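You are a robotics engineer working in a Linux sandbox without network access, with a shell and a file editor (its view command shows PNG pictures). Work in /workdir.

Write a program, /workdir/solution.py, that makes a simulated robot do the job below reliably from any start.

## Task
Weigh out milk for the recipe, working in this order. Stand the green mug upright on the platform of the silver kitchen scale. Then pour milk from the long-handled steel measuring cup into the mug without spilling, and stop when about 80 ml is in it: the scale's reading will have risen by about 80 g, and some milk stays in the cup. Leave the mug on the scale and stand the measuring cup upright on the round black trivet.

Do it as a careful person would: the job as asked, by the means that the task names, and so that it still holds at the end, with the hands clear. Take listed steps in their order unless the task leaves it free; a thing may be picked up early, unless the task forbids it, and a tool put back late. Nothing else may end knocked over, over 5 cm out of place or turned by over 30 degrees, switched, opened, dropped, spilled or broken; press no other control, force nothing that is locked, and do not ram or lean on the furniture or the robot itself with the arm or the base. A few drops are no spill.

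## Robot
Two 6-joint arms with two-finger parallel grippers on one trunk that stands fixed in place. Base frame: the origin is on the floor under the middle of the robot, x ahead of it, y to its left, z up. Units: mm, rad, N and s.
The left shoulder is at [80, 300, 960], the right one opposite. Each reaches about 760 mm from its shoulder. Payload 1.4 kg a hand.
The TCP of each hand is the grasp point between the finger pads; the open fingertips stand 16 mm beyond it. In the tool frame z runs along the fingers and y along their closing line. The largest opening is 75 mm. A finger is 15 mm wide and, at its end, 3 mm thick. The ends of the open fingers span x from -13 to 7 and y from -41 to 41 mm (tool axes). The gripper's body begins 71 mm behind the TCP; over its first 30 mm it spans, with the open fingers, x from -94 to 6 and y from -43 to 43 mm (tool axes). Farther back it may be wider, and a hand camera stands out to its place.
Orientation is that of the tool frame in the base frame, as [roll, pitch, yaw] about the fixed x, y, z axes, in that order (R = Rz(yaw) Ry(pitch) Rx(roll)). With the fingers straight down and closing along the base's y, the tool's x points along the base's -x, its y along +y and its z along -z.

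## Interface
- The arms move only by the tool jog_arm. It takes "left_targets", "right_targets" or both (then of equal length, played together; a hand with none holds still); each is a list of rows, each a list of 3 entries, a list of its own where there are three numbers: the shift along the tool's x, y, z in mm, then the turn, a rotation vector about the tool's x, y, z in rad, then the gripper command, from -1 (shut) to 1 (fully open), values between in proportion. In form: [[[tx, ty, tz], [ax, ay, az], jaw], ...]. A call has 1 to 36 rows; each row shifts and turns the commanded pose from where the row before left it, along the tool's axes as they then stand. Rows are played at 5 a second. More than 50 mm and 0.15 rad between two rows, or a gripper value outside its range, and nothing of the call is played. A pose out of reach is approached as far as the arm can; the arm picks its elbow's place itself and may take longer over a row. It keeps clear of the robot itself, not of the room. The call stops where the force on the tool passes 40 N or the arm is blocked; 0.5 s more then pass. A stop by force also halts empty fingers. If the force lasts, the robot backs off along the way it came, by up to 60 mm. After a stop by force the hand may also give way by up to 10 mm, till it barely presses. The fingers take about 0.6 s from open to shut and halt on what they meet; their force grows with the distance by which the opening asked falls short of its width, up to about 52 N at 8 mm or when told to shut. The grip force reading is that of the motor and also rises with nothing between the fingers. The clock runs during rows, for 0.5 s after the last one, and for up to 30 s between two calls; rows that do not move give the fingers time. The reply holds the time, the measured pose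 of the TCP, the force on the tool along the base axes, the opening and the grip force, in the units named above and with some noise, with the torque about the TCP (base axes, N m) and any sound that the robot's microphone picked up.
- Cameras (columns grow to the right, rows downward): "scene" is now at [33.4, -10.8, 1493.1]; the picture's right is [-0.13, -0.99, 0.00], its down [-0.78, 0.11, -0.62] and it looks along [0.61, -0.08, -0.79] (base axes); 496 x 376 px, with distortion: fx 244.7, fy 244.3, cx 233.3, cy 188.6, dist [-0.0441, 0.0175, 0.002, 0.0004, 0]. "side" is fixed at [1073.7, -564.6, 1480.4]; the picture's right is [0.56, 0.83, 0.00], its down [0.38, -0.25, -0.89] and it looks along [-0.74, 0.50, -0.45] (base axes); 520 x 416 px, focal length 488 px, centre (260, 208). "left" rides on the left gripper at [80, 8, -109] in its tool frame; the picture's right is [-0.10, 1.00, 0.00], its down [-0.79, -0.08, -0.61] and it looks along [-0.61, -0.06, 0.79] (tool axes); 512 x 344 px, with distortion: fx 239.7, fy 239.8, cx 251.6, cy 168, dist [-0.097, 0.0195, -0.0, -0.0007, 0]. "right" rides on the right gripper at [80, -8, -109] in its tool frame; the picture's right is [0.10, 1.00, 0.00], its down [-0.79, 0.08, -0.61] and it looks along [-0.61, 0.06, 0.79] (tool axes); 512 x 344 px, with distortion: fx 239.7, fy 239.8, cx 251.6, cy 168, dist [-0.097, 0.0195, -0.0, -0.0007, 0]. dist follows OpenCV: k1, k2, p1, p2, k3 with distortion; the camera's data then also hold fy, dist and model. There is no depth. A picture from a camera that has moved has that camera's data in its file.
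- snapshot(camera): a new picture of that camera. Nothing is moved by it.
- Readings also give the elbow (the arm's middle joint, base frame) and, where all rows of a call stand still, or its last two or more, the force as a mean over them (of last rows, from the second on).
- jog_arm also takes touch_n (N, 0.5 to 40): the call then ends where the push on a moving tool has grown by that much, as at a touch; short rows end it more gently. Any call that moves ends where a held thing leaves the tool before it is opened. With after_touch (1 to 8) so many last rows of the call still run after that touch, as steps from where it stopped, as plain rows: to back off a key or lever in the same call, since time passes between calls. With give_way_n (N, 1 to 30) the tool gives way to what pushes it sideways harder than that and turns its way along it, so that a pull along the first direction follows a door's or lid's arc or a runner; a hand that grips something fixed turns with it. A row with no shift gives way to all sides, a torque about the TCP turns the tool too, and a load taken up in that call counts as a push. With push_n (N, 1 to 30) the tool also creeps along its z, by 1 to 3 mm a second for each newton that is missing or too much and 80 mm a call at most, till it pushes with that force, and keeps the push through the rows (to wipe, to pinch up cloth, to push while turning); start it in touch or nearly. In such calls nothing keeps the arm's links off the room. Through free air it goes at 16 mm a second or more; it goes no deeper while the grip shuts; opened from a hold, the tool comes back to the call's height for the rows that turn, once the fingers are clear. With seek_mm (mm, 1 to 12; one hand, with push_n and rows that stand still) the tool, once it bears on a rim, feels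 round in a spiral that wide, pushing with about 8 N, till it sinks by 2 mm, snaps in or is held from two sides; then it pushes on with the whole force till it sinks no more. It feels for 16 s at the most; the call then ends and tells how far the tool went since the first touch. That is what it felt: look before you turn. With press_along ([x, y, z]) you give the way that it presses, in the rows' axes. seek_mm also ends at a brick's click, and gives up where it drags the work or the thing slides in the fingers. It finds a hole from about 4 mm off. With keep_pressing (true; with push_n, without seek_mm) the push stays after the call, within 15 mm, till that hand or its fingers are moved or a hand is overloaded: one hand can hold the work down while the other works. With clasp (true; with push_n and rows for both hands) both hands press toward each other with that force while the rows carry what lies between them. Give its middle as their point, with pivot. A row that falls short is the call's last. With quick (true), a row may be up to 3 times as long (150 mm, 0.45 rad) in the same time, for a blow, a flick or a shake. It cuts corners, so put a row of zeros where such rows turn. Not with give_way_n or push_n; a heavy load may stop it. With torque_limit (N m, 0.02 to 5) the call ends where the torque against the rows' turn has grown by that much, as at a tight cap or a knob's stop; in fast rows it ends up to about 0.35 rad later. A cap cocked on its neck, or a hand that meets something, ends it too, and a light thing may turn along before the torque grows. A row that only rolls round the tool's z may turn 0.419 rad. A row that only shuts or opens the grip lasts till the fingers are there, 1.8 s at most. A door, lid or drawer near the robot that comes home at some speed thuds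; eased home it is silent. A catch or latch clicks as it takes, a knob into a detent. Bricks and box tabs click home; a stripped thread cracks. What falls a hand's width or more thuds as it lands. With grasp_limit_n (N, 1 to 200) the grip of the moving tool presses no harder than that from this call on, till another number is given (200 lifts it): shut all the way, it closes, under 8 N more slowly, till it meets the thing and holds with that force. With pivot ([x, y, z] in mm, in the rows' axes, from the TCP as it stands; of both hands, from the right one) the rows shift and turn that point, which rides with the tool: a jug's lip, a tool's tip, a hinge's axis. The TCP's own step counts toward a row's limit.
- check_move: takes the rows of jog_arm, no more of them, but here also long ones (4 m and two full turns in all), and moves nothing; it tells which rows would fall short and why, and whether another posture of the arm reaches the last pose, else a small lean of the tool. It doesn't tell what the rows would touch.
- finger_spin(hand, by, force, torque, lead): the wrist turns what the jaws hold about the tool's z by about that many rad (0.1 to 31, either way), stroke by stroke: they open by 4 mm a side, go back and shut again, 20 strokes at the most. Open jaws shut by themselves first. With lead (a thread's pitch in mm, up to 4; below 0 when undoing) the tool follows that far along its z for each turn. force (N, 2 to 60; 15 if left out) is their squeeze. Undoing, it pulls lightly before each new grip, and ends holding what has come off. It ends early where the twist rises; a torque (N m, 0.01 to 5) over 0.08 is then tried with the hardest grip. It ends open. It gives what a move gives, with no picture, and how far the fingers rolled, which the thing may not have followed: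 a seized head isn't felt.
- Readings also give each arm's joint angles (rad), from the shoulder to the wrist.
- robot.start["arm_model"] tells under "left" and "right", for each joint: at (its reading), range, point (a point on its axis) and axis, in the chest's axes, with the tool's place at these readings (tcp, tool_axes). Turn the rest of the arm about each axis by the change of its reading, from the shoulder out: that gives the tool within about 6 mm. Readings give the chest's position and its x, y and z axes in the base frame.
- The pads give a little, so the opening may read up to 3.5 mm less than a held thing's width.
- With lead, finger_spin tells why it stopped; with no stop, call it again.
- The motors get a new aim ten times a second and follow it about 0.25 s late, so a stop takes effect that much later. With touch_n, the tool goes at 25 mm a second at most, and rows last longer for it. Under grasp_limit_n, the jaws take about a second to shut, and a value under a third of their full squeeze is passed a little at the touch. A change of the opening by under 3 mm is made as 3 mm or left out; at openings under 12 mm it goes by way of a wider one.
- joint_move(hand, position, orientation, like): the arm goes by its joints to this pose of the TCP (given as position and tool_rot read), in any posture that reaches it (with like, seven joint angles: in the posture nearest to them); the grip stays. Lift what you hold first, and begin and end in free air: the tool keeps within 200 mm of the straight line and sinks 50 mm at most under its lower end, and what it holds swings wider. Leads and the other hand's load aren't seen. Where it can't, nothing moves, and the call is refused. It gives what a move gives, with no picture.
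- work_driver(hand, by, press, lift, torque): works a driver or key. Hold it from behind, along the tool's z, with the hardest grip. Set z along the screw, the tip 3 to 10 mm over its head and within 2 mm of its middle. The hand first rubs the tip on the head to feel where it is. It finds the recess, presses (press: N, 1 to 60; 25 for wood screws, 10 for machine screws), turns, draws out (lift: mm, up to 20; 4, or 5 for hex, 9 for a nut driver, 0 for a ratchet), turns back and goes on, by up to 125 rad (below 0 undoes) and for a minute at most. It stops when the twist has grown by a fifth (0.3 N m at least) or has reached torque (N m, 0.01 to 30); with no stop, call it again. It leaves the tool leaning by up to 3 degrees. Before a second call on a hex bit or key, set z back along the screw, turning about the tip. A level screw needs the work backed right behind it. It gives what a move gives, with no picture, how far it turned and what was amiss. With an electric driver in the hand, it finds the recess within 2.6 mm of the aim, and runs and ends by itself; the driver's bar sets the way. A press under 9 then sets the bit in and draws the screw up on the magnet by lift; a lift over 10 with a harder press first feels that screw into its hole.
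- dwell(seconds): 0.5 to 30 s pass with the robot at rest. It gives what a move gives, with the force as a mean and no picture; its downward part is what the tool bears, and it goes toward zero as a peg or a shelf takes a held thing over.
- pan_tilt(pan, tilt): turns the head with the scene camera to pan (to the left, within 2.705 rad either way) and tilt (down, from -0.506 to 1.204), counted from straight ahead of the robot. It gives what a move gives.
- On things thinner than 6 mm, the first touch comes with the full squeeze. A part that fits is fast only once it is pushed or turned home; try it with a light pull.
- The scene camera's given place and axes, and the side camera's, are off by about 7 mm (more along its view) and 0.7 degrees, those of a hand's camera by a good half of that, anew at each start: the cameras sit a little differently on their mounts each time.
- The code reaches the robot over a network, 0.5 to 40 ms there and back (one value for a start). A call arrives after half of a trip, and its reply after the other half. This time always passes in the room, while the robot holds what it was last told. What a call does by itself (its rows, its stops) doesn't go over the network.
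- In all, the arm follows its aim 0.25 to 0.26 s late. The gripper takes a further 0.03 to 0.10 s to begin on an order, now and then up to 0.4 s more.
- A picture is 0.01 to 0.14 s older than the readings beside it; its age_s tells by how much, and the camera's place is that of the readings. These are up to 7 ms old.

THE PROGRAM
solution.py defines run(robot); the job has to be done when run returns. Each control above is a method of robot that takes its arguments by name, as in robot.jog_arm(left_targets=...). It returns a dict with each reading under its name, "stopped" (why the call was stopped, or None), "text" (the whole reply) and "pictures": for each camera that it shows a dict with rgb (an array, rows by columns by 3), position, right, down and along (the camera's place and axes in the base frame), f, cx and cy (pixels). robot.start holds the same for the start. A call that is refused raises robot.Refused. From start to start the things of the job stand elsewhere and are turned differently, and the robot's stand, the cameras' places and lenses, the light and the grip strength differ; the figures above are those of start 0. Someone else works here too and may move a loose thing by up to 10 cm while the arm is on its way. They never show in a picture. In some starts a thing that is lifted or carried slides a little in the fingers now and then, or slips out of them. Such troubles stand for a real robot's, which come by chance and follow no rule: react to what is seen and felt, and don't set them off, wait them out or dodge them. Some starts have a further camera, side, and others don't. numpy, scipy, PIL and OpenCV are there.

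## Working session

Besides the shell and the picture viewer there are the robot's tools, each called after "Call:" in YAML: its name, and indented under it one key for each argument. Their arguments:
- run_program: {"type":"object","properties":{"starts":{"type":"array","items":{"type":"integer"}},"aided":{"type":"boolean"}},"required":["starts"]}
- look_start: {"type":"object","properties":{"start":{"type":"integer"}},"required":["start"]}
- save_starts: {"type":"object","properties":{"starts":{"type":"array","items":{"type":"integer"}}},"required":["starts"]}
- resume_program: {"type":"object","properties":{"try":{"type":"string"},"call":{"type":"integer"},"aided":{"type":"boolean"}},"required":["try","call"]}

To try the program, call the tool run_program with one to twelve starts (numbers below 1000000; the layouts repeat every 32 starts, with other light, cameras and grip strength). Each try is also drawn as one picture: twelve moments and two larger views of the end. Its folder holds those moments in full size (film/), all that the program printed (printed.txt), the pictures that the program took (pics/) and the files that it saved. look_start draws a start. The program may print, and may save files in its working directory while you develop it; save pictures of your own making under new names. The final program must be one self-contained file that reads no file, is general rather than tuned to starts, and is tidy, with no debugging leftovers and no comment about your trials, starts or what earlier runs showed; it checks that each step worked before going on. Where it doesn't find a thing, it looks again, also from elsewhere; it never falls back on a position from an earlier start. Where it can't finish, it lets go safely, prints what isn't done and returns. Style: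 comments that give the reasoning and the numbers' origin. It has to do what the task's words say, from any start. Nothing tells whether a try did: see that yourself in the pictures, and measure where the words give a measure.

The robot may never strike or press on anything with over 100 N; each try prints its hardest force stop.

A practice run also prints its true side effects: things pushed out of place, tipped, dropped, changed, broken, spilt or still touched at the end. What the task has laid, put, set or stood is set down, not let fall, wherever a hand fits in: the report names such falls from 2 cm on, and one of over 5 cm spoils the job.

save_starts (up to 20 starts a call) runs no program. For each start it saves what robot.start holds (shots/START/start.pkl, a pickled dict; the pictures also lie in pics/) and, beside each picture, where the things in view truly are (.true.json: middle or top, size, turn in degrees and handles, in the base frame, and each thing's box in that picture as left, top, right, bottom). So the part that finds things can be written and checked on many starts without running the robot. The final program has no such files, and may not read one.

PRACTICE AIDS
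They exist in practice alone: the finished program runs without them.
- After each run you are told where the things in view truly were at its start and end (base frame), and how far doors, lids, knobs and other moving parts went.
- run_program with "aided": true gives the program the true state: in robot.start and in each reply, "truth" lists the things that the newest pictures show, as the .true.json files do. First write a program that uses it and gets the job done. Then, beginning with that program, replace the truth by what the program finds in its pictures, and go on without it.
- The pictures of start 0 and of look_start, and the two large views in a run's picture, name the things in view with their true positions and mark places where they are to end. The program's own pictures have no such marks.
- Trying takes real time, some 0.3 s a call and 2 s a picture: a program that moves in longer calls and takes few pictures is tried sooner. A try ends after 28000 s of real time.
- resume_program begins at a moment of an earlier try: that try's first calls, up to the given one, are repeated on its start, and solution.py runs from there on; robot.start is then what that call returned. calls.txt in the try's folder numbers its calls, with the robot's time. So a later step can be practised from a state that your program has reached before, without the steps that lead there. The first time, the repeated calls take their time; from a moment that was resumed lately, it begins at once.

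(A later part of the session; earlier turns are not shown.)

```bash
cd /workdir && cat src/p3b_read.py && sed -n 1,300p src/p4_job.py
```

```text
GLYPHS = {
    "0": [[(11, 25), (6, 23), (4.5, 13.5), (6, 4), (11, 2), (16, 4), (17.5, 13.5), (16, 23), (11, 25)]],
    "1": [[(4, 21), (11, 25), (12, 25), (12, 2)], [(4, 2), (19, 2)]],
    "2": [[(4, 20), (6, 24), (11, 25), (16, 24), (17, 19), (14, 14), (7, 8), (4, 2), (18, 2)]],
    "3": [[(4, 21), (7, 24), (11, 25), (16, 23), (17, 19), (14, 15), (10, 14), (15, 13), (18, 8), (16, 3), (11, 2), (6, 3), (4, 6)]],
    "4": [[(15, 2), (15, 25), (13, 25), (3, 8), (20, 8)]],
    "5": [[(17, 25), (6, 25), (5, 14), (11, 16), (16, 14), (18, 9), (16, 4), (11, 2), (6, 3), (4, 6)]],
    "6": [[(17, 22), (12, 25), (7, 23), (4, 14), (6, 5), (11, 2), (16, 4), (18, 9), (16, 14), (11, 16), (5, 12)]],
    "7": [[(4, 25), (18, 25), (12, 14), (9, 2)]],
    "8": [[(11, 14), (6, 16), (5, 21), (8, 25), (14, 25), (17, 21), (16, 16), (11, 14), (5, 11), (4, 6), (8, 2), (14, 2), (18, 6), (17, 11), (11, 14)]],
    "9": [[(5, 5), (10, 2), (15, 4), (18, 13), (16, 22), (11, 25), (6, 23), (4, 18), (6, 13), (11, 11), (17, 15)]],
    "g": [[(18, 19), (18, -2), (16, -6), (11, -7), (6, -5)], [(17, 15), (11, 19), (6, 17), (4, 11), (6, 4), (11, 2), (17, 6)]],
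}
CELL, DOT, STROKE = (22, 36), 0.52, 3.5


def glyph(sign, blur):
    fine = np.zeros((4 * CELL[1], 4 * CELL[0]), np.uint8)
    for stroke in GLYPHS[sign]:
        points = np.array(stroke) * [1, -1] + [0, 25 if sign == "g" else 31]
        cv2.polylines(fine, [np.int32(64 * points)], False, 255, int(4 * STROKE), cv2.LINE_AA, 4)
    coarse = cv2.resize(np.float32(fine), CELL, interpolation=cv2.INTER_AREA)
    return cv2.filter2D(coarse, -1, blur, borderType=cv2.BORDER_CONSTANT)


def read_display(view, middle, yaw):
    """How well each number from 0 to 999 matches the display, as a mean correlation of its three digits."""
    down, right = np.meshgrid(span(42, 1), span(72, 1), indexing="ij")
    spots = DISPLAY - DOT * np.dstack([down, right, 0 * down])
    pixels = view.project(middle + spots @ turn(UP * np.radians(yaw)).T)
    ink = -cv2.remap((view.grey / 255) ** GAMMA, np.float32(pixels), None, cv2.INTER_CUBIC)
    around = pixels[30:55, 60:85] - pixels[42, 72]
    blur = np.exp(-0.5 * np.sum(around ** 2, -1) / SIGMA ** 2)
    match = {sign: cv2.matchTemplate(ink, glyph(sign, blur / blur.sum()), cv2.TM_CCOEFF_NORMED) for sign in GLYPHS}
    digits = np.array([cv2.dilate(match[str(digit)], np.ones((SLACK, SLACK))) for digit in range(10)])
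    best, unit_at = digits.max(0), 7 * CELL[0] // 2
    text = match["g"][6:, unit_at:] + sum(best[:-6, k * CELL[0]:k * CELL[0] - unit_at] for k in range(3))
    row, column = np.unravel_index(text.argmax(), text.shape)
    hundreds, tens, ones = (digits[:, row, column + k * CELL[0]] for k in range(3))
    return (hundreds[:, None, None] + tens[:, None] + ones).ravel() / 3
GAMMA, SIGMA, SLACK = 1.5, 0.8, 3


DOSE = 80
STEPS = ("stand the mug on the scale", "pour the milk", "stand the measuring cup on the trivet")
ROUNDS = 12
GRIP_REACH, GRIP_SKEW = 74.0, 55.0
PLATFORM, PLATFORM_HALF = np.array([18.0, 0.0, 0.0]), np.array([70.0, 73.0])
MUG_SPOT = PLATFORM + [-8, -10, 0]
MUG_WEIGHT, CUP_WEIGHT = 3.0, 2.5
AIM_TILT, MOST_TILT = 10.0, 75.0
SHUT = 0.8


def wall_grip(base, lean, yaw, tilt, side):
    slope = np.radians(tilt)
    depth = np.interp(tilt, [30, 70], [16, 7])
    half = ((depth + 7 * np.sin(slope)) * np.tan(slope) + 7 * np.cos(slope) + 17) / 2
    out = (np.sqrt(35 ** 2 - half ** 2) + MUG_RADIUS) / 2
    offset = (MUG_HEIGHT - depth) * UP + (half - 17) * heading(yaw) + side * out * heading(yaw + 90)
    return base + lean @ offset, lean @ tool(yaw, tilt, 0)


def handle_grip(base, handle):
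    place = base + (CUP_HEIGHT - 1) * UP + GRIP_REACH * heading(handle) + 3 * heading(handle + GRIP_SKEW)
    return place, tool(handle + GRIP_SKEW, 90, 90)


class Job:
    def __init__(self, robot):
        self.robot = robot
        self.left, self.right = Arm(robot, "left"), Arm(robot, "right")
        self.scale, self.scale_yaw, self.trivet, self.cup = None, 0.0, None, None
        self.empty, self.poured, self.weighed = None, 0, False
        self.other_end = False

    # Finding things

    def overview(self):
        view = View(self.robot.snapshot(camera="scene")["pictures"]["scene"])
        fit = square_up(view)
        if fit is not None and np.linalg.norm(fit[0]) < 0.04:
            view.swing(turn(fit[0]), view.place)
        keep("scene", view)
        return view

    def overviews(self):
        for pan, tilt in ((0.0, 0.8), (0.3, 0.7), (-0.3, 0.7)):
            self.robot.pan_tilt(pan=pan, tilt=tilt)
            yield self.overview()
        for arm in (self.right, self.left):
            yield arm.look()

    def on_scale(self, offset):
        return self.scale + turn(UP * np.radians(self.scale_yaw)) @ offset

    def over_scale(self, point, middle, half):
        offset = (point - self.on_scale(middle)) @ turn(UP * np.radians(self.scale_yaw))
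        return bool(np.all(np.abs(offset[:2]) <= half))

    def support(self, point):
        if self.over_scale(point, np.zeros(3), SCALE_HALF):
            return SCALE_TOP
        return TRIVET_TOP if apart(point, self.trivet) < TRIVET_RADIUS else COUNTER

    def stood(self, base, eye):
        """A thing was sought as if on the counter; if that line of sight meets the scale or the trivet, it is there."""
        ray = base + 40 * UP - eye
        higher = base + ray * (SCALE_TOP - COUNTER) / ray[2]
        return higher if self.support(higher) > COUNTER else base

    def seek_mug(self, view):
        fit = find_mug(view)
        dbg("  mug", fit[0], "%.2f" % fit[2])
        if quality_of(fit) < 0.65:
            fallen = fit_lying_mug(view, fit[0])
            dbg("  lying", fallen[0], 100 * fallen[1][:, 2], "%.2f" % fallen[2])
            if lies(fallen[1]) and quality_of(fallen) > max(0.7, quality_of(fit) + 0.2):
                fit = fallen
        if quality_of(fit) > 0.45:
            self.mug, self.mug_lean, self.mug_handle = fit[0], fit[1], mug_handle(view, fit[0])
        return quality_of(fit) > 0.45

    def seek_scale(self, view):
        fits = [find_scale(view)]
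        if self.scale is not None:
            fits.append(fit_scale(view, self.scale, self.scale_yaw, 21, 0))
        middle, yaw, quality = max(fits, key=quality_of)
        dbg("  scale", middle, "%.1f" % yaw, ["%.2f" % f[2] for f in fits])
        if quality > 0.48:
            self.scale, self.scale_yaw = middle, yaw
        return quality > 0.48

    def seek_trivet(self, view):
        base, quality = None, 0.0
        if self.trivet is not None:
            base, _, quality = fit_trivet(view, at_height(self.trivet, COUNTER), 24, 0)
            dbg("  trivet near", base, "%.2f" % quality)
        if quality < 0.5:
            base, _, quality = find_trivet(view)
            dbg("  trivet", base, "%.2f" % quality)
            if quality < 0.63:
                return False
        self.trivet = at_height(base, TRIVET_TOP)
        return True

    def seek_cup(self, view):
        searches = [] if self.cup is None else [(near(self.cup, 36), 0.3), (near(self.cup, 130), 0.45)]
        for places, least in searches + [(WORKTOP, 0.65)]:
            base, handle, quality = find_cup(view, places)
            dbg("  cup", base, handle, "%.2f" % quality)
            if quality > least:
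                self.cup, self.cup_handle = base, handle
                return True
        return False

    def survey(self):
        seekers = {"mug": self.seek_mug, "scale": self.seek_scale, "trivet": self.seek_trivet,
                   "measuring cup": self.seek_cup}
        eyes = {}
        for view in self.overviews():
            for name, seek in seekers.items():
                if name not in eyes and seek(view):
                    eyes[name] = view.place
                if "mug" in eyes:
                    view.hide(mug_points(self.mug, 0, self.mug_lean), 2)
            if len(eyes) == len(seekers):
                self.cup = self.stood(self.cup, eyes["measuring cup"])
                if not lies(self.mug_lean):
                    self.mug = self.stood(self.mug, eyes["mug"])
                return
        raise Trouble("cannot see the " + ", the ".join(name for name in seekers if name not in eyes))

    def look(self, arm):
        other = self.left if arm is self.right else self.right
        return arm.look(avoid=other.bulk() + [self.trivet + ring(TRIVET_RADIUS + 10)])

    def sight_scale(self, arm, reach):
        for reach in (reach, 36):
            view = self.look(arm)
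            view.hide(mug_points(self.mug, 12, self.mug_lean), 2)
            found, _, quality = fit_scale(view, self.scale, self.scale_yaw, reach, min(reach, 24))
            keep("scale", view, found=found)
            dbg("scale", arm.name[0], found - self.scale, "%.2f" % quality)
            if quality > 0.55:
                return arm.learn(shift=self.scale - found)
        raise Trouble("the %s hand does not see the scale" % arm.name)

    def sight_mug(self, arm, reach):
        view = self.look(arm)
        base, lean, quality = fit_standing_mug(view, self.mug, self.mug_lean, reach)
        keep("mug", view, found=base, lean=lean)
        dbg("mug", arm.name[0], base - self.mug, "lean %.0f %.2f" % (np.degrees(np.arccos(min(1, lean[2, 2]))), quality))
        if quality < 0.55:
            raise Trouble("the mug is not where it was")
        handle = mug_handle(view, base)
        if lean[2, 2] > 0.99:
            arm.learn(shift=(self.support(base) - base[2]) * UP)
            base = at_height(base, self.support(base))
        self.mug, self.mug_lean = base, lean
        return handle

    def sight_cup(self, reach):
        view = self.look(self.left)
        base, _, quality = fit_cup(view, self.cup, reach, min(reach, 21))
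        keep("cup", view, found=base)
        dbg("cup", base - self.cup, "%.2f" % quality)
        if quality < 0.55:
            raise Trouble("the measuring cup is not where it was")
        self.left.learn(shift=(self.cup[2] - base[2]) * UP)
        self.cup = at_height(base, self.cup[2])

    def watch_mug(self, arm, reach, square=True):
        """A picture from this hand, with the camera's place set right by the mug that it shows."""
        view = self.look(arm) if square else arm.look(False)
        base, _, quality = fit_mug(view, self.mug, reach, reach)
        if quality < 0.58 and square:
            base, _, quality = max((base, _, quality), fit_mug(view, self.mug, 1.7 * reach, 1.7 * reach), key=quality_of)
        dbg("watch", arm.name[0], base - self.mug, "%.2f" % quality) if square or quality < 0.6 else None
        keep("watch", copy.deepcopy(view), found=base) if square or quality < 0.6 else None
        if quality < 0.5:
            raise Trouble("the mug is not where it was")
        view.place += self.mug - base
        return view, self.mug - base

    # Getting in and out

    def park(self, arm):
        side = 1 if arm is self.left else -1
        arm.swing(np.array([280, 420 * side, 1150.0]), tool(15 * side, 40, 0))

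    def withdraw(self, arm):
        place = arm.pose()[0]
        if place[2] < COUNTER:
            arm.shift([-25, 0, 45])
            arm.line(at_height(place, 1040) - [30, 0, 0], tool(0, 25, 0))
        else:
            arm.rise(1090 - place[2])
        self.park(arm)

    def grasp(self, arm, place, axes, base, weight, widths):
        """Note what the shut fingers hold: where its base lies in the hand, and where it came from."""
        arm.held, arm.source = axes.T @ (base - place), arm.reach(place, axes, arm.goal)
        arm.load = weight, arm.held
        if not widths[0] < arm.gap < widths[1]:
            raise Trouble("the %s hand has no proper hold" % arm.name)

    def release(self, arm):
        (gap, way_out), arm.way_out = arm.way_out, None
        arm.held, arm.load, arm.sagging = None, NO_LOAD, False
        arm.grip(gap, rows=5)
        arm.shift(arm.pose(arm.goal)[1] @ way_out, pace=8)

    def clear_hands(self):
        for arm in (self.left, self.right):
            if arm.held is not None and arm.gap > SHUT:
                place, axes = arm.pose(arm.source)
                height = max(arm.pose()[0][2], place[2] + 35)
                arm.shift(15 * UP, pace=8)
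                arm.line(at_height(place, height), axes, pace=10)
                arm.set_down(place, axes)
            if arm.way_out is not None:
                self.release(arm)
            self.withdraw(arm)
            arm.error = np.zeros(9)

    # The mug

    def plan_mug(self, arm, spot, handles, takes):
        def within_reach(base, lean, yaws):
            return [(yaw, tilt) for yaw in yaws for tilt in range(40, 71, 3) if all(
                arm.solve(*wall_grip(base + 45 * UP + 8 * heading(yaw), lean, yaw, tilt, side)) is not None
                for side in (-1, 1))]

        place, axes = handle_grip(self.cup, self.cup_handle)
        fin = np.array([[-7, 0, 16], [-23, 0, -9], [-43, 0, -28], [-68, 0, -40], [-94, 0, -47], [-94, 0, -75]])
        busy = np.vstack([place + fin @ axes.T, self.cup + np.outer([105, 126], heading(self.cup_handle))])

        def cost(plan):
            take, put, tilt = plan
            room = min(apart(spot + 77 * heading(handle + put - take), point) for handle in handles for point in busy)
            fingers = bearing(self.mug_lean @ tool(take, tilt, 0)[:, 2])
            swerve = abs(wrap(fingers - arm.natural(self.mug))) + abs(put - arm.natural(spot))
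            return tilt + 0.1 * swerve + max(0, 40 - room)

        puts = within_reach(spot, np.eye(3), arm.natural(spot) + span(30, 15))
        plans = [(take, put, tilt) for take, tilt in within_reach(self.mug, self.mug_lean, takes)
                 for put, same in puts if same == tilt]
        if not plans:
            raise Trouble("the mug is out of reach")
        take, put, tilt = min(plans, key=cost)
        dbg("plan", arm.name, handles, "take %.0f put %.0f tilt %d cost %.0f" % (take, put, tilt, cost((take, put, tilt))))
        return take, put, tilt, -1 if wrap(handles[0] - take) > 0 else 1

    def peer(self, arm, point, back, up, swerve=0.0, least=25, gap=None):
        yaw = arm.natural(point) + swerve
        place = point - back * heading(yaw) + up * UP
        tilt = next((tilt for tilt in range(least, 70, 5) if arm.solve(place, tool(yaw, tilt, 0)) is not None), 70)
        arm.swing(place, tool(yaw, tilt, 0), gap)

    def mug_in_hand(self, arm, lean):
        view, (place, axes) = arm.look(False), arm.pose()
        base, _, quality = fit_mug(view, place + axes @ arm.held, 24, 24, axes @ lean, loose=True)
        keep("held", view, found=base, lean=_)
        dbg("held", arm.gap, base - place - axes @ arm.held, "%.0f %.2f" % (np.degrees(np.arccos(_[2, 2])), quality))
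        if arm.gap < 2 * SHUT:
            raise Trouble("the mug has slipped out")
        if quality > 0.55:
            arm.held = axes.T @ (base - place)

    def route_mug(self):
        beside = at_height(self.on_scale([-40, np.copysign(165, self.mug[1] - self.scale[1]), 0]), COUNTER)
        for spot in (self.on_scale(MUG_SPOT), beside):
            stretch = {arm: max(apart(arm.points[0], point) for point in (self.mug, spot))
                       for arm in (self.left, self.right)}
            arm = min(stretch, key=stretch.get)
            if stretch[arm] < 630:
                break
        return arm, spot

    def choose_mouth(self):
        middle = self.mug + MUG_HEIGHT / 2 * self.mug_lean[:, 2]
        if (self.mug_lean[:, 2] @ (middle - self.scale) > 0) == self.other_end:
            self.mug, self.mug_lean = lying(middle, bearing(-self.mug_lean[:, 2]))
        self.other_end = not self.other_end

    def pinch_mug(self, arm, take, tilt, side):
        for back, up in ((65, 14), (8, 34)):
            place, axes = wall_grip(self.mug, self.mug_lean, take, tilt, side)
            arm.line(place - back * axes[:, 2] + up * self.mug_lean[:, 2], axes, pace=15)
            self.sight_mug(arm, 12)
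        place, axes = wall_grip(self.mug, self.mug_lean, take, tilt, side)
        outward = self.mug_lean @ (40 * UP - 7 * heading(take))
        arm.line(place + 0.75 * outward, axes, pace=6)
        arm.settle()
        arm.way_out = 42, axes.T @ outward
        arm.line(place, axes, pace=6)
        arm.settle()
        dbg("at mug", arm.pose()[0] - place)
        if arm.lag() > 8:
            raise Trouble("the fingers have met the mug's rim")
```

```bash
cd /workdir && sed -n 300,600p src/p4_job.py; cat dev/rec.py; cat src/expG.py; cat dev/mkres.py
```

```text
            raise Trouble("the fingers have met the mug's rim")
        arm.grip(0, rows=5)
        dbg("gap", arm.gap)
        self.grasp(arm, place, axes, self.mug, MUG_WEIGHT, (2.5, 18))
        return axes.T @ self.mug_lean

    def move_mug(self):
        fallen = lies(self.mug_lean)
        if fallen:
            self.choose_mouth()
        arm, spot = self.route_mug()
        self.peer(arm, self.scale, 175, 170, gap=48)
        self.sight_scale(arm, 30)
        at_scale = arm.error.copy()
        self.peer(arm, self.mug + MUG_HEIGHT / 2 * (self.mug_lean[:, 2] - UP), 110, 170)
        handle = BEARINGS[np.argmax(self.mug_handle + self.sight_mug(arm, 35))]
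        if fallen:
            down = bearing(self.mug_lean[:, 2])
            take, put, tilt, side = self.plan_mug(arm, spot, down + np.array([-65, 65]), down + np.array([-90, 90]))
            place, axes = wall_grip(self.mug, self.mug_lean, take, tilt, side)
            arm.swing(place - 65 * axes[:, 2] + 70 * UP, axes)
        else:
            take, put, tilt, side = self.plan_mug(arm, spot, [handle], arm.natural(self.mug) + span(45, 15))
        lean = self.pinch_mug(arm, take, tilt, side)
        middle = arm.held + MUG_HEIGHT / 2 * lean[:, 2]
        if fallen:
            arm.shift(50 * UP, pace=10)
        place, axes = arm.pose(arm.goal)
        above = at_height(place + axes @ middle, SCALE_TOP + 24 + MUG_HEIGHT / 2)
        axes = tool(put if fallen else take, tilt, 0)
        arm.line(above - axes @ middle, axes, pace=10, pivot=middle)
        self.mug_in_hand(arm, lean)
        self.other_end = False
        low = SCALE_TOP + 12 - (arm.pose()[0] + axes @ arm.held)[2]
        if low > 0:
            arm.rise(low + 6)
        arm.error = at_scale
        axes = tool(put, tilt, 0)
        arm.line(at_height(spot, SCALE_TOP + 22) - axes @ arm.held, axes, pace=15)
        self.mug_in_hand(arm, lean)
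        arm.line(spot + 18 * UP - axes @ arm.held, pace=8)
        arm.set_down(spot - axes @ arm.held, axes)
        self.release(arm)

    # The measuring cup

    def take_cup(self):
        arm = self.left
        arm.look(False)
        yaw = arm.natural(self.mug) - 25
        axes = tool(yaw, 70, 90)
        arm.swing(self.mug + 175 * UP - 75 * heading(yaw) - 10 * axes[:, 0], axes, gap=36)
        arm.learn(shift=self.watch_mug(arm, 35)[1])
        at_mug = arm.error.copy()
        yaw = self.cup_handle + GRIP_SKEW
        for back, up, pitch, aside, reach in ((70, 85, 30, 25, 33), (60, 45, 20, 15, 12), (55, 30, 15, 10, 9)):
            place, axes = handle_grip(self.cup, self.cup_handle)
            arm.line(place - back * axes[:, 2] + up * UP + aside * axes[:, 0], tool(yaw, 90 - pitch, 90))
            self.sight_cup(reach)
        place, axes = handle_grip(self.cup, self.cup_handle)
        arm.way_out = 26, -45 * axes.T @ heading(self.cup_handle + 90)
        for back, up, pitch, roll, gap in ((48, 2, 7, -5, 36), (0, 2, 7, -5, 36), (0, 3, 2.5, -4, 24)):
            nosed = turn(np.radians(roll) * axes[:, 2]) @ tool(yaw, 90 - pitch, 90)
            arm.line(place - back * axes[:, 2] + up * UP, nosed, pace=6, gap=gap)
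            arm.settle(1.5)
            dbg("at cup", arm.pose()[0] - place + back * axes[:, 2] - up * UP)
            if arm.lag() > 6:
                raise Trouble("the fingers have met something at the measuring cup")
        keep("at", arm.look(False))
        arm.shut_gently()
        dbg("shut", arm.gap, arm.pose()[0] - place)
        self.grasp(arm, place, axes, self.cup, CUP_WEIGHT, (SHUT, 6))
        arm.line(place + 25 * UP, axes, pace=5)
        arm.line(at_height(place, SCALE_TOP + MUG_HEIGHT + CUP_HEIGHT + 50) - 60 * heading(arm.natural(place)), pace=10)
        dbg("lift", arm.gap, arm.pose()[0] - arm.pose(arm.goal)[0])
        self.at_cup, arm.error = arm.error, at_mug

    def tip(self, angle, high, pace=6.0):
        arm = self.left
        yaw = arm.natural(self.mug) - 35
        level, way = tool(yaw, 90, 90), heading(yaw + 110)
        heel = arm.held + CUP_FOOT * level.T @ way
        axes = turn(np.cross(UP, way) * np.radians(angle)) @ level
        width = CUP_HEIGHT * np.sin(np.radians(max(angle, 25)))
        arm.load = CUP_WEIGHT - self.poured / 100, arm.held
        ahead = np.interp(angle, [35, 50], [3, -1]) - width / 2
        arm.line(self.mug + ahead * way + (MUG_HEIGHT + high) * UP - axes @ heel, axes, pace=pace, pivot=heel, least=3)
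        self.way = yaw + 110

    def to_display(self, known=False):
        place, axes = self.on_scale(np.array([-162.0, -79, 48])), tool(self.scale_yaw + 40, 50, 105)
        self.right.swing(place + [-40, -50, 40], axes, gap=0)
        if not known:
            self.sight_scale(self.right, 30)
        self.right.line(place, axes)
        self.sight_scale(self.right, 9)

    def from_display(self):
        self.right.shift([-40, -50, 30])
        self.park(self.right)

    def weigh(self, view=None):
        for _ in range(3):
            scores = read_display(view or self.right.look(False), self.scale, self.scale_yaw)
            if self.empty is not None:
                expected = self.empty + self.poured
                scores[max(0, expected - 20):expected + 80] += 0.02
            keep("lcd", self.right.mount(self.right.picture), scale=self.scale, yaw=self.scale_yaw, angle=scores.argmax())
            dbg("read", scores.argmax(), "%.3f %.3f" % (scores.max(), scores.max() - np.sort(scores)[-2]))
            if scores.max() > 0.8:
                return int(scores.argmax())
            view = None
            self.robot.dwell(seconds=0.5)
        raise Trouble("the scale's display cannot be read")

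    def spot_cup(self, view, reach):
        """How far the held cup lies from where the left arm's readings put it, and the line of sight to it."""
        place, axes = self.left.pose()
        for part in gripper_parts(self.left.gap):
            view.hide(place + part @ axes.T, 2)
        view.hide(mug_points(self.mug), 1)
        expected = place + axes @ self.left.held
        base, _, quality = fit_held_cup(view, expected, axes[:, [2, 0, 1]], reach)
        keep("spot", view, found=base, lean=axes[:, [2, 0, 1]], reach=reach, expected=expected, mug=self.mug, truth=truth(self.robot), way=self.way)
        dbg("spot", base - expected, "%.2f" % quality, true_heel(self))
        return (base - expected if quality > 0.4 else None), unit(base - view.place)

    def aim(self):
        arm = self.right
        sights, at_display = [], arm.error.copy()
        self.from_display()
        axes = tool(60, 90, -90)
        arm.swing(self.mug + [-45, -190, 130], axes)
        self.watch_mug(arm, 30)
        arm.line(self.mug + [-40, -140, 85], axes)
        sights.append(self.spot_cup(self.watch_mug(arm, 30)[0], 18))
        arm.line(self.mug + [-45, -190, 130], axes)
        self.park(arm)
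        arm.error = at_display
        self.to_display(known=True)
        sights.append(self.spot_cup(self.watch_mug(arm, 15)[0], 18))
        if any(miss is None for miss, _ in sights):
            raise Trouble("the measuring cup cannot be seen over the mug")
        weights = [np.eye(3) - 0.96 * np.outer(ray, ray) for _, ray in sights]
        self.left.error[6:] += np.linalg.solve(sum(weights), sum(w @ miss for w, (miss, _) in zip(weights, sights)))

    def pour(self):
        arm = self.left
        self.tip(0, 50, pace=12)
        self.look(arm)
        self.tip(AIM_TILT, 42)
        miss, _ = self.spot_cup(self.watch_mug(self.right, 15)[0], 33)
        if miss is None:
            raise Trouble("the measuring cup cannot be seen over the mug")
        arm.error[6:] += miss
        angle = AIM_TILT
        for _ in range(4):
            self.tip(angle, 26)
            arm.settle()
            self.aim()
            steepest = self.trickle(angle)
            angle = max(AIM_TILT, steepest - 10)
            self.robot.dwell(seconds=2.0)
            self.poured = self.weigh() - self.empty
            dbg("poured", self.poured)
            self.weighed = self.poured >= DOSE - 4 or steepest >= MOST_TILT
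            if self.weighed:
                break
        self.tip(AIM_TILT, 26, pace=8)
        self.tip(0, 50, pace=8)

    def trickle(self, angle):
        arm, strayed, trailing = self.left, np.zeros(3), 0.0
        try:
            self.tip(angle, 21)
            while angle < MOST_TILT:
                view = self.watch_mug(self.right, 9, square=False)[0]
                self.poured = self.weigh(self.right.mount(self.right.picture)) - self.empty
                miss, ray = self.spot_cup(view, 12)
                if self.poured >= DOSE or miss is None:
                    break
                trailing = np.clip(0.6 * trailing + 0.4 * arm.lag(), -10, 10)
                across = miss - (miss @ ray) * ray
                strayed += 0.7 * across
                arm.error[6:] += 0.7 * across
                if np.linalg.norm(across) > 7 or np.linalg.norm(strayed) > 14:
                    break
                angle += np.clip((DOSE - self.poured) / 4.0, 0.7, 3.0)
                dbg("tip %.1f" % angle)
                self.tip(angle, np.interp(angle, [AIM_TILT, 25], [21, 16]) - trailing)
        finally:
            self.tip(angle - 10, 24)
        return angle

    def over_trivet(self, yaw, up):
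        axes = tool(yaw, 90, 90)
        return self.trivet + up * UP - axes @ self.left.held, axes

    def plan_cup(self):
        arm = self.left
        for yaw in arm.natural(self.trivet) + np.arange(-10, 90, 5):
            place, axes = self.over_trivet(yaw, -15)
            away = place - 50 * heading(yaw + 90 - GRIP_SKEW)
            if all(arm.solve(point, axes, margin=0.06) is not None for point in (place, away, place + 160 * UP)):
                return yaw
        raise Trouble("the trivet is out of reach")

    def trivet_stays(self):
        view = self.look(self.right)
        for part in self.left.bulk():
            view.hide(part, 2)
        middle, _, quality = find_trivet(view, near(self.trivet, 130), rise=15)
        keep("trivet", view, found=middle, trivet=self.trivet)
        dbg("trivet", middle - self.trivet, "%.2f" % quality)
        if quality < 0.45:
            raise Trouble("the trivet is not where it was")
        if apart(middle, self.trivet) < 35:
            return True
        self.trivet = at_height(middle, TRIVET_TOP)
        return False

    def put_cup(self):
        arm = self.left
        arm.rise(10)
        arm.error = self.at_cup
        self.from_display()
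        for _ in range(4):
            yaw = self.plan_cup()
            arm.line(*self.over_trivet(yaw, MUG_HEIGHT + 45), pace=15, pivot=arm.held)
            arm.line(*self.over_trivet(yaw, 80), pace=12)
            self.peer(self.right, self.trivet, 250, 150, swerve=25, least=50)
            stays = self.trivet_stays()
            self.park(self.right)
            if stays:
                break
        else:
            raise Trouble("the trivet does not stay in place")
        arm.line(*self.over_trivet(yaw, 15), pace=10)
        arm.set_down(*self.over_trivet(yaw, 0))
        self.cup = self.trivet.copy()
        self.release(arm)

    # The order of work

    def left_to_do(self):
        on_platform = not lies(self.mug_lean) and self.over_scale(self.mug, PLATFORM, PLATFORM_HALF - MUG_RADIUS)
        on_trivet = self.cup[2] > COUNTER and apart(self.cup, self.trivet) < TRIVET_RADIUS - CUP_RADIUS
        return [step for step, done in zip(STEPS, (on_platform, self.weighed, on_trivet)) if not done]

    def do(self, step):
        if step == STEPS[0]:
            return self.move_mug()
        self.to_display()
        if self.empty is None:
            self.empty = self.weigh()
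        self.take_cup()
        if step == STEPS[1]:
            self.pour()
        self.put_cup()


def run(robot):
    job, steps = Job(robot), STEPS
    for rounds_left in range(ROUNDS, -1, -1):
        try:
            job.clear_hands()
            job.survey()
            steps = job.left_to_do()
            dbg("TODO", [s[:14] for s in steps], robot.n)
            if not steps or not rounds_left:
                break
            job.do(steps[0])
        except Trouble as trouble:
            print("Starting over: %s." % trouble)
            dbg("TROUBLE", trouble, robot.n)
    for step in steps:
        print("Not done: %s." % step)
    if job.weighed:
        print("The scale's reading rose by %d g; %d g were asked." % (job.poured, DOSE))


import pickle as _pickle, copy
np.set_printoptions(precision=1, suppress=True, linewidth=200)
_LOG = []; _JOB = []
def dbg(*a):
    open('dbg.txt', 'a').write(' '.join(str(x) for x in a) + '\n')
def keep(tag, view, **extra):
    _LOG.append(('view', tag, dict(view.__dict__, grey=None, free=view.free > 0.5), extra))
def _plain(d):
    return {k: v for k, v in d.items() if isinstance(v, (np.ndarray, float, int, str, np.floating)) or v is None or k in ('told', 'load', 'source', 'tip')}
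def _state():
    if not _JOB or not hasattr(_JOB[0], 'right'): return None
    j = _JOB[0]; return _pickle.dumps((_plain(j.__dict__), _plain(j.left.__dict__), _plain(j.right.__dict__)))
_init = Job.__init__
def _spy(self, robot): _JOB[:] = [self]; _init(self, robot)
Job.__init__ = _spy
def truth(robot):
    t = {x['name']: x for x in robot.last.get('truth', [])[::-1]}; out = {}
    if 'mug' in t: m = t['mug']; out['mug'] = at_height(np.array(m['centre']) - 19 * heading(m['yaw']), m['foot_top_z'][0])
    if 'measuring cup' in t: out['cup'] = t['measuring cup']
    return out
def cup_truth(c, way):
    u = np.sin(np.radians(c['tilt'])) * heading(way) + np.cos(np.radians(c['tilt'])) * UP
    h = heading(c['yaw']); h = unit(h - UP * (h @ u) / u[2]); return np.array(c['centre']) - 43.5 * h - 26 * u, np.c_[h, np.cross(u, h), u]
def true_heel(job):
    t = truth(job.robot)
    if 'cup' not in t or 'mug' not in t or not hasattr(job, 'way'): return ''
    B, R = cup_truth(t['cup'], job.way); w = heading(job.way); s = np.radians(t['cup']['tilt'])
    heel = B + 36 * (np.cos(s) * w - np.sin(s) * UP) - t['mug'] - 95 * UP
    r = np.array([w, np.cross(UP, w), UP]) @ heel; r[0] += 25.5 * np.sin(max(s, np.radians(25)))
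    return 'TRUE tilt %d mid/lat/h %s' % (t['cup']['tilt'], r)
class _Rec:
    def __init__(s, robot): s._r = robot; s.start = robot.start; s.Refused = robot.Refused; s.n = 0; s.last = robot.start
    def __getattr__(s, name):
        f = getattr(s._r, name)
        def g(**k):
            r = f(**k); s.n += 1; _LOG.append(('call', name, k, {a: b for a, b in r.items() if a != 'pictures'}, _state())); s.last = r
            if r['stopped']: dbg('STOP', s.n, r['stopped'])
            if 'sound' in r['text'] or 'hear' in r['text']: dbg('SOUND', s.n, [l for l in r['text'].split('\n') if 'sound' in l or 'hear' in l])
            return r
        return g
def resumed(robot, blob, start0):
    job = Job.__new__(Job); _JOB[:] = [job]; a, l, r = _pickle.loads(blob); job.__dict__.update(a); job.robot = robot
    now = robot.start; robot.start = dict(_pickle.loads(start0), **now)
    for name, d in (('left', l), ('right', r)):
        arm = Arm(robot, name); j, g = arm.joints, arm.gap; arm.__dict__.update(d); arm.joints, arm.gap = j, g; setattr(job, name, arm)
    return job
_run = run
def run(robot):
    try: _run(_Rec(robot))
    finally: _pickle.dump(_LOG, open('log.pkl', 'wb'))
def main(job, robot):
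    job.other_end = False
    for arm in (job.left, job.right): arm.way_out = None
    for k in range(3):
        try:
            job.clear_hands(); job.survey(); steps = job.left_to_do(); dbg('TODO', steps, robot.n)
            if steps[0] != STEPS[0]: break
            job.do(steps[0])
        except Trouble as t: dbg('TROUBLE', t)
# usage: mkres.py run call exp.py  -> solution.py that resumes with the job's state
import sys,pickle,subprocess,re
run,call,exp=sys.argv[1],int(sys.argv[2]),sys.argv[3]
L=[e for e in pickle.load(open(f'/workdir/runs/{run}/log.pkl','rb')) if e[0]=='call']
s0=pickle.load(open('/workdir/shots/0/start.pkl','rb')); s0={k:s0[k] for k in ('arm_model','chest position')}
print('call',call,L[call-1][1],L[call-1][3].get('clock'))
src=''.join(open('/workdir/src/'+f).read() for f in ('p1_geom.py','p2_arm.py','p3_find.py','p3b_read.py','p4_job.py'))
src+=open(exp).read()+'\n\ndef run(robot):\n    main(resumed(robot, %r, %r), robot)\n'%(L[call-1][4],pickle.dumps(s0))
open('/workdir/solution.py','w').write(src+open('/workdir/dev/rec.py').read())
```

```bash
cd /workdir && cat dev/lib.py dev/ed.py dev/sum.sh dev/show.py; cat dev/dry.py; cat dev/t47.py; ls runs | tail -20; cat runs/038*/dbg.txt
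```

```text
for f in ('src/p1_geom.py','src/p2_arm.py','src/p3_find.py','src/p3b_read.py','dev/dbg.py'): exec(open('/workdir/'+f).read())
def dbg(*a): pass
def views(run,tag=None):
    out=[]
    for e in pickle.load(open(f'/workdir/runs/{run}/log.pkl','rb')):
        if e[0]=='view' and (tag is None or e[1] in tag.split()):
            v=View.__new__(View); v.__dict__.update(e[2]); v.free=np.float32(v.free); v.grey=cv2.cvtColor(v.rgb,cv2.COLOR_RGB2GRAY).astype(np.float32); v.tag=e[1]; v.x=e[3]; out.append(v)
    return out
def cam_axes(name):
    s=1 if name=='left' else -1
    return Rotation.from_matrix(np.array([[-.1*s,1,0],[-.79,-.08*s,-.61],[-.61,-.06*s,.79]]).T).as_matrix(),np.array([80,8*s,-109.])
def tool_of(v,name):
    a,p=cam_axes(name); R=v.axes@a.T; return v.place-R@p,R
DEBUG=True
import json,glob,copy
def pic(path):
    d=json.load(open(path[:-4]+'.json')); d['rgb']=cv2.imread(path)[:,:,::-1].copy(); return View(d)
def scene(path):
    v=pic(path); f=square_up(v); v.swing(turn(f[0]),v.place); return v
def timeline(run,tag):
    """views with the job state (dict, left Arm, right Arm) at their time"""
    class R: start=pickle.load(open('/workdir/shots/%d/start.pkl'%(int(run.split('start')[1])%32),'rb'))
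    out=[]; st=None; vs=iter(views(run)); last={}
    for e in pickle.load(open(f'/workdir/runs/{run}/log.pkl','rb')):
        if e[0]=='call': st=e[4] or st; last.update(e[3])
        else:
            v=next(vs)
            if v.tag in tag.split():
                j,l,r=pickle.loads(st); L,Rr=Arm(R,'left'),Arm(R,'right'); L.__dict__.update(l); Rr.__dict__.update(r)
                if 'left_finger_gap' in last: L.read(last); Rr.read(last)
                v.job,v.L,v.R,v.last=j,L,Rr,dict(last); out.append(v)
    return out
def sub(f,a,b):
    s=open(f).read(); assert s.count(a)==1,(f,a,s.count(a)); open(f,'w').write(s.replace(a,b))
def cut(f,a,z,b):
    s=open(f).read(); i=s.index(a); j=s.index(z,i) if z else len(s); open(f,'w').write(s[:i]+b+s[j:])
G,A,F,R,J=('/workdir/src/'+n+'.py' for n in ('p1_geom','p2_arm','p3_find','p3b_read','p4_job'))
#!/bin/sh
for r in "$@"; do for d in /workdir/runs/$r*; do echo "== $(basename $d)"; grep -E "TROUBLE|STOP|SOUND|^poured|^trivet|^lift|slack" $d/dbg.txt | cut -c1-150 | uniq -w 12 -c | awk '{$1=$1};1'| tr '\n' ';'; echo; grep TRUE $d/dbg.txt | sed 's/.*tilt//; s/mid.lat.h//; s/[][]/ /g' | awk '$1>=24{n++; if(n==1){a=b=$2;c=e=$3;f=g=$4}; if($2<a)a=$2; if($2>b)b=$2; if($3<c)c=$3; if($3>e)e=$3; if($4<f)f=$4; if($4>g)g=$4; t=$1} END{print "  mid",a,b,"lat",c,e,"h",f,g,"tilt",t}'; done; done
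import sys
exec(open('/workdir/dev/lib.py').read())
out,sc,nc=sys.argv[1],float(sys.argv[2]),int(sys.argv[3]); ims=[]
for spec in sys.argv[4:]:
    run,tags=spec.split(':')[:2]; vs=views(run,tags.replace(',',' '))
    if spec.count(':')==2: vs=[vs[int(i)] for i in spec.split(':')[2].split(',') if int(i)<len(vs)]
    for v in vs:
        im=big(v,sc); cv2.putText(im,run+' '+v.tag+' '+str(v.x.get('angle','')),(4,14),0,0.45,(0,255,255)); ims.append(im)
cv2.imwrite(out,tile(ims,nc))
# kinematic dry run over all layouts: reach and clearances
import sys,json,glob
exec(open('/workdir/dev/lib.py').read()); exec(open('/workdir/src/p4_job.py').read())
def keep(*a,**k): pass
def true_heel(j): return ''
src=open('/workdir/dev/t9.py').read(); exec(src[src.index('def balls'):src.index('CAMA=')].replace("""    for z in (16,0,-20): B.append((0,0,z,10+gap/2))
    for x,z in ((-20,-20),(-40,-35),(-65,-48),(-85,-55),(0,-50)): B.append((x,0,z,24+gap/2))""","""    for x,z,t in ((0,10,7),(-3,-3,9),(-15,-20,10),(-35,-32,11),(-60,-48,12),(-82,-55,12),(0,-45,12)):
        for s in (-1,1): B.append((x,s*(gap+t)/2,z,t))""").replace("for y in (-35,0,35): B.append((x,y,-75,16))","for y in (-32,0,32): B.append((x,y,-73,12))"))
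def truth(i):
    T={}
    for f in glob.glob(f'/workdir/shots/{i}/pics/*.true.json'):
        j=json.load(open(f)); 
        for t in (j if isinstance(j,list) else j['things']): T.setdefault(t['name'],{}).update(t)
    return T
class Fake:
    n=0
    def __init__(s,i): s.start=pickle.load(open(f'/workdir/shots/{i}/start.pkl','rb'))
    def dwell(s,**k): pass
import inspect
def send(self,commands,gap=None,**o):
    if gap is not None: self.jaw=gap/37.5-1; self.gap=max(gap,3)
    names=[f.function for f in inspect.stack(0)]; ph=[n for n in names if n in Job.__dict__ and n!='do']; ph='/'.join(ph[::-1])
    for c in commands:
        d=self.chain(c-self.lead*0)[0]-self.chain(self.joints)[0]; self.joints=c; J.rows+=1; check(self,ph)
def note(key,val):
    if val<RES.get(key,(1e9,))[0]: RES[key]=(round(val),CUR)
def check(arm,ph):
    B=balls(arm,arm.joints,min(arm.gap,50)); other=J.right if arm is J.left else J.left; O=balls(other,other.joints,min(other.gap,50))
    def cupballs():
        p,A=J.left.pose(); c=p+A@J.left.held+25*A[:,1]; h=unit(p-c-25*A[:,1]); return np.array([np.r_[c,46]]+[np.r_[c+25*A[:,1]+h*k,10] for k in (95,120)])
    if J.has_cup and J.left.held is not None:
        if arm is J.left: C=cupballs(); note((ph,'cup-mug'),min(max(apart(C[0],J.true_mug)-78,C[0,2]-46-J.true_mug[2]-95),99))
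        else: O=np.vstack([O,cupballs()])
    note((ph,arm.name[0]+' arm-arm'),(np.linalg.norm(B[:,None,:3]-O[None,:,:3],axis=2)-B[:,None,3]-O[None,:,3]).min())
    floor=np.array([J.support(b[:3]) if b[0]>270 else 0 for b in B]); note((ph,arm.name[0]+' floor'),(B[:,2]-B[:,3]-floor).min())
    m=J.true_mug
    if arm.held is None or J.has_cup:
        note((ph,arm.name[0]+' mug'),(np.maximum(np.hypot(B[:,0]-m[0],B[:,1]-m[1])-39,B[:,2]-m[2]-95)-B[:,3]).min())
    if not(J.has_cup and J.left.held is not None):
        c=J.cup; note((ph,arm.name[0]+' cup'),(np.maximum(np.hypot(B[:,0]-c[0],B[:,1]-c[1])-39,B[:,2]-c[2]-52)-B[:,3]).min())
Arm.send=send; Arm.look=lambda *a,**k:None; Arm.mount=lambda *a:None; Arm.picture=None; Arm.settle=lambda *a,**k:None; Arm.learn=lambda *a,**k:None; Arm.FRICTION=np.zeros(6); Arm.bend=lambda s,j:np.zeros(6)
Arm.lag=lambda s: 4
for n in ('sight_scale','sight_cup','mug_in_hand','look'): setattr(Job,n,lambda *a,**k:None)
Job.overviews=lambda s:iter([None]); Job.sight_mug=lambda s,a,r:0; Job.watch_mug=lambda s,*a,**k:(None,np.zeros(3)); Job.spot_cup=lambda s,v,r:(np.zeros(3),np.array([1.,0,0]))
Job.trivet_stays=lambda s:True; Job.overview=lambda s:None; fit_cup=lambda v,p,*a:(p,0,0)
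Job.weigh=lambda s,*a:int(300+max(0,np.degrees(np.arccos(min(1,s.left.pose()[1][2,1])))-50)*3.3 if s.has_cup and not s.poured>=78 else 300+s.poured)
RES={}; 
for i in (map(int,sys.argv[1:]) if sys.argv[1:] else range(32)):
    CUR=i; T=truth(i); J=Job(Fake(i)); rng=np.random.default_rng(); J.left.error,J.right.error=rng.normal(size=(2,9))*np.sqrt(Arm.DOUBT)*float(__import__('os').environ.get('ERR',0)); J.rows=0; J.has_cup=False
    S=np.array(T['kitchen scale pan']['top']); J.scale=S-[18,0,0]; J.trivet=np.array(T['trivet']['top']); J.cup=at_height(S+[71,166.5,0],900); J.cup_handle=-90.
    J.mug=at_height(np.array(T['mug']['centre'])-19*heading(T['mug']['yaw']),900); J.mug=J.mug+float(__import__('os').environ.get('MOVE',0))*heading(rng.uniform(-200,20)); J.mug_lean=np.eye(3); J.mug_handle=-np.abs(wrap(BEARINGS-T['mug']['yaw'])); J.true_mug=J.mug
    out=[]; dbg=lambda *a: out.append(' '.join(map(str,a))) if str(a[0]).startswith(('plan','cup in')) else None
    rel=Job.release
    def release(s,arm):
        p,A=arm.pose()
        if s.has_cup: s.cup=at_height(p+A@arm.held,918)
        else: s.mug=s.true_mug=at_height(p+A@arm.held,918)
        rel(s,arm)
    J.release=lambda a:release(J,a)
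    try:
        J.clear_hands(); J.do(STEPS[0]); J.clear_hands()
        if J.route_mug()[1][2]>900 and apart(J.mug,J.scale)>100: J.mug=J.true_mug=at_height(J.mug,900); J.do(STEPS[0]); J.clear_hands()
        J.has_cup=True; J.do(STEPS[1]); J.clear_hands()
    except Trouble as t:
        import traceback; out.append('TROUBLE %s %s'%(t,[f.name for f in traceback.extract_tb(t.__traceback__)][2:5]))
    print(i,S[:2].astype(int),J.trivet[:2].astype(int),J.rows//5,' | '.join(out))
for k,v in RES.items():
    if v[0]<30: print(k,v)
exec(open('/workdir/dev/lib.py').read())
import sys,os
ims=[]
for d in sorted(sum((glob.glob('/workdir/runs/%s*'%r) for r in sys.argv[1:]),[])):
    run=os.path.basename(d); v=timeline(run,'scene')[-1]
    c=v.job['scale']; im=rectify(v,c,[0,-1,0],[-1,0,0],(-170,130),(-220,130),0.9)[:,:,::-1].copy(); cv2.putText(im,run,(4,14),0,0.45,(0,255,255)); ims.append(im)
cv2.imwrite('/workdir/dev/a.png',tile(ims,6))
028_start5
029_start29
030_start29
031_start29
032_start29
033_start29
034_start29
035_start29
036_start29
037_start35
037_start38
037_start42
037_start43
037_start44
037_start46
037_start51
037_start53
037_start61
037_start74
038_start1
  mug [ 552.9 -186.4  900. ] 0.48
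  lying [ 531.4 -134.9  933.8] [  0.2 -99.4  10.8] 0.96
  scale [565.2  -2.2 918. ] -0.4 ['0.70', '0.70']
  trivet near [445.9 312.3 900. ] 0.82
  cup [655.2 163.8 900. ] -90.0 0.91
TODO ['stand the mug on the scale', 'pour the milk', 'stand the measuring cup on the trivet'] 4
 sq r [ 2.2 -2.1 -0.2] 0.25 141
scale r [19.7  6.2  0.7] 0.87
 sq r [0.4 0.3 0.3] 0.14 192
mug r [-4.4  3.5  0.9] lean 89 0.96
TROUBLE the mug is out of reach
  mug [ 553.6 -187.4  900. ] 0.47
  lying [ 531.9 -136.2  933.1] [  0.2 -99.3  12.1] 0.97
  scale [565.   -2.9 918. ] -0.3 ['0.69', '0.69']
  trivet near [445.5 311.  900. ] 0.81
  cup [654.7 162.7 900. ] -90.0 0.91
TODO ['stand the mug on the scale', 'pour the milk', 'stand the measuring cup on the trivet'] 13
 sq r [ 2.2 -1.7 -0.1] 0.16 131
scale r [18.   8.  -2.3] 0.87
 sq r [ 0.2 -0.   0.2] 0.15 193
mug r [4.3 2.2 1.9] lean 92 0.96
plan right [ 29. 159.] take 4 put 29 tilt 52 cost 75
 sq r [-0.9 -2.2 -0.7] 0.48 139
mug r [-3.1 14.1 -7.6] lean 90 0.12
TROUBLE the mug is not where it was
  mug [ 554.  -185.3  900. ] 0.46
  lying [ 532.2 -135.5  933.6] [ -0.  -99.4  11.1] 0.96
  scale [565.5  -2.4 918. ] -0.3 ['0.70', '0.70']
  trivet near [446.  311.7 900. ] 0.82
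  cup [655.3 163.4 900. ] -90.0 0.90
TODO ['stand the mug on the scale', 'pour the milk', 'stand the measuring cup on the trivet'] 26
 sq r [ 2.3 -1.7 -0.2] 0.19 143
scale r [17.5  7.4 -1.6] 0.87
 sq r [ 0.2 -0.   0.3] 0.16 195
mug r [-2.9  2.4  4.2] lean 88 0.96
TROUBLE the mug is out of reach
```

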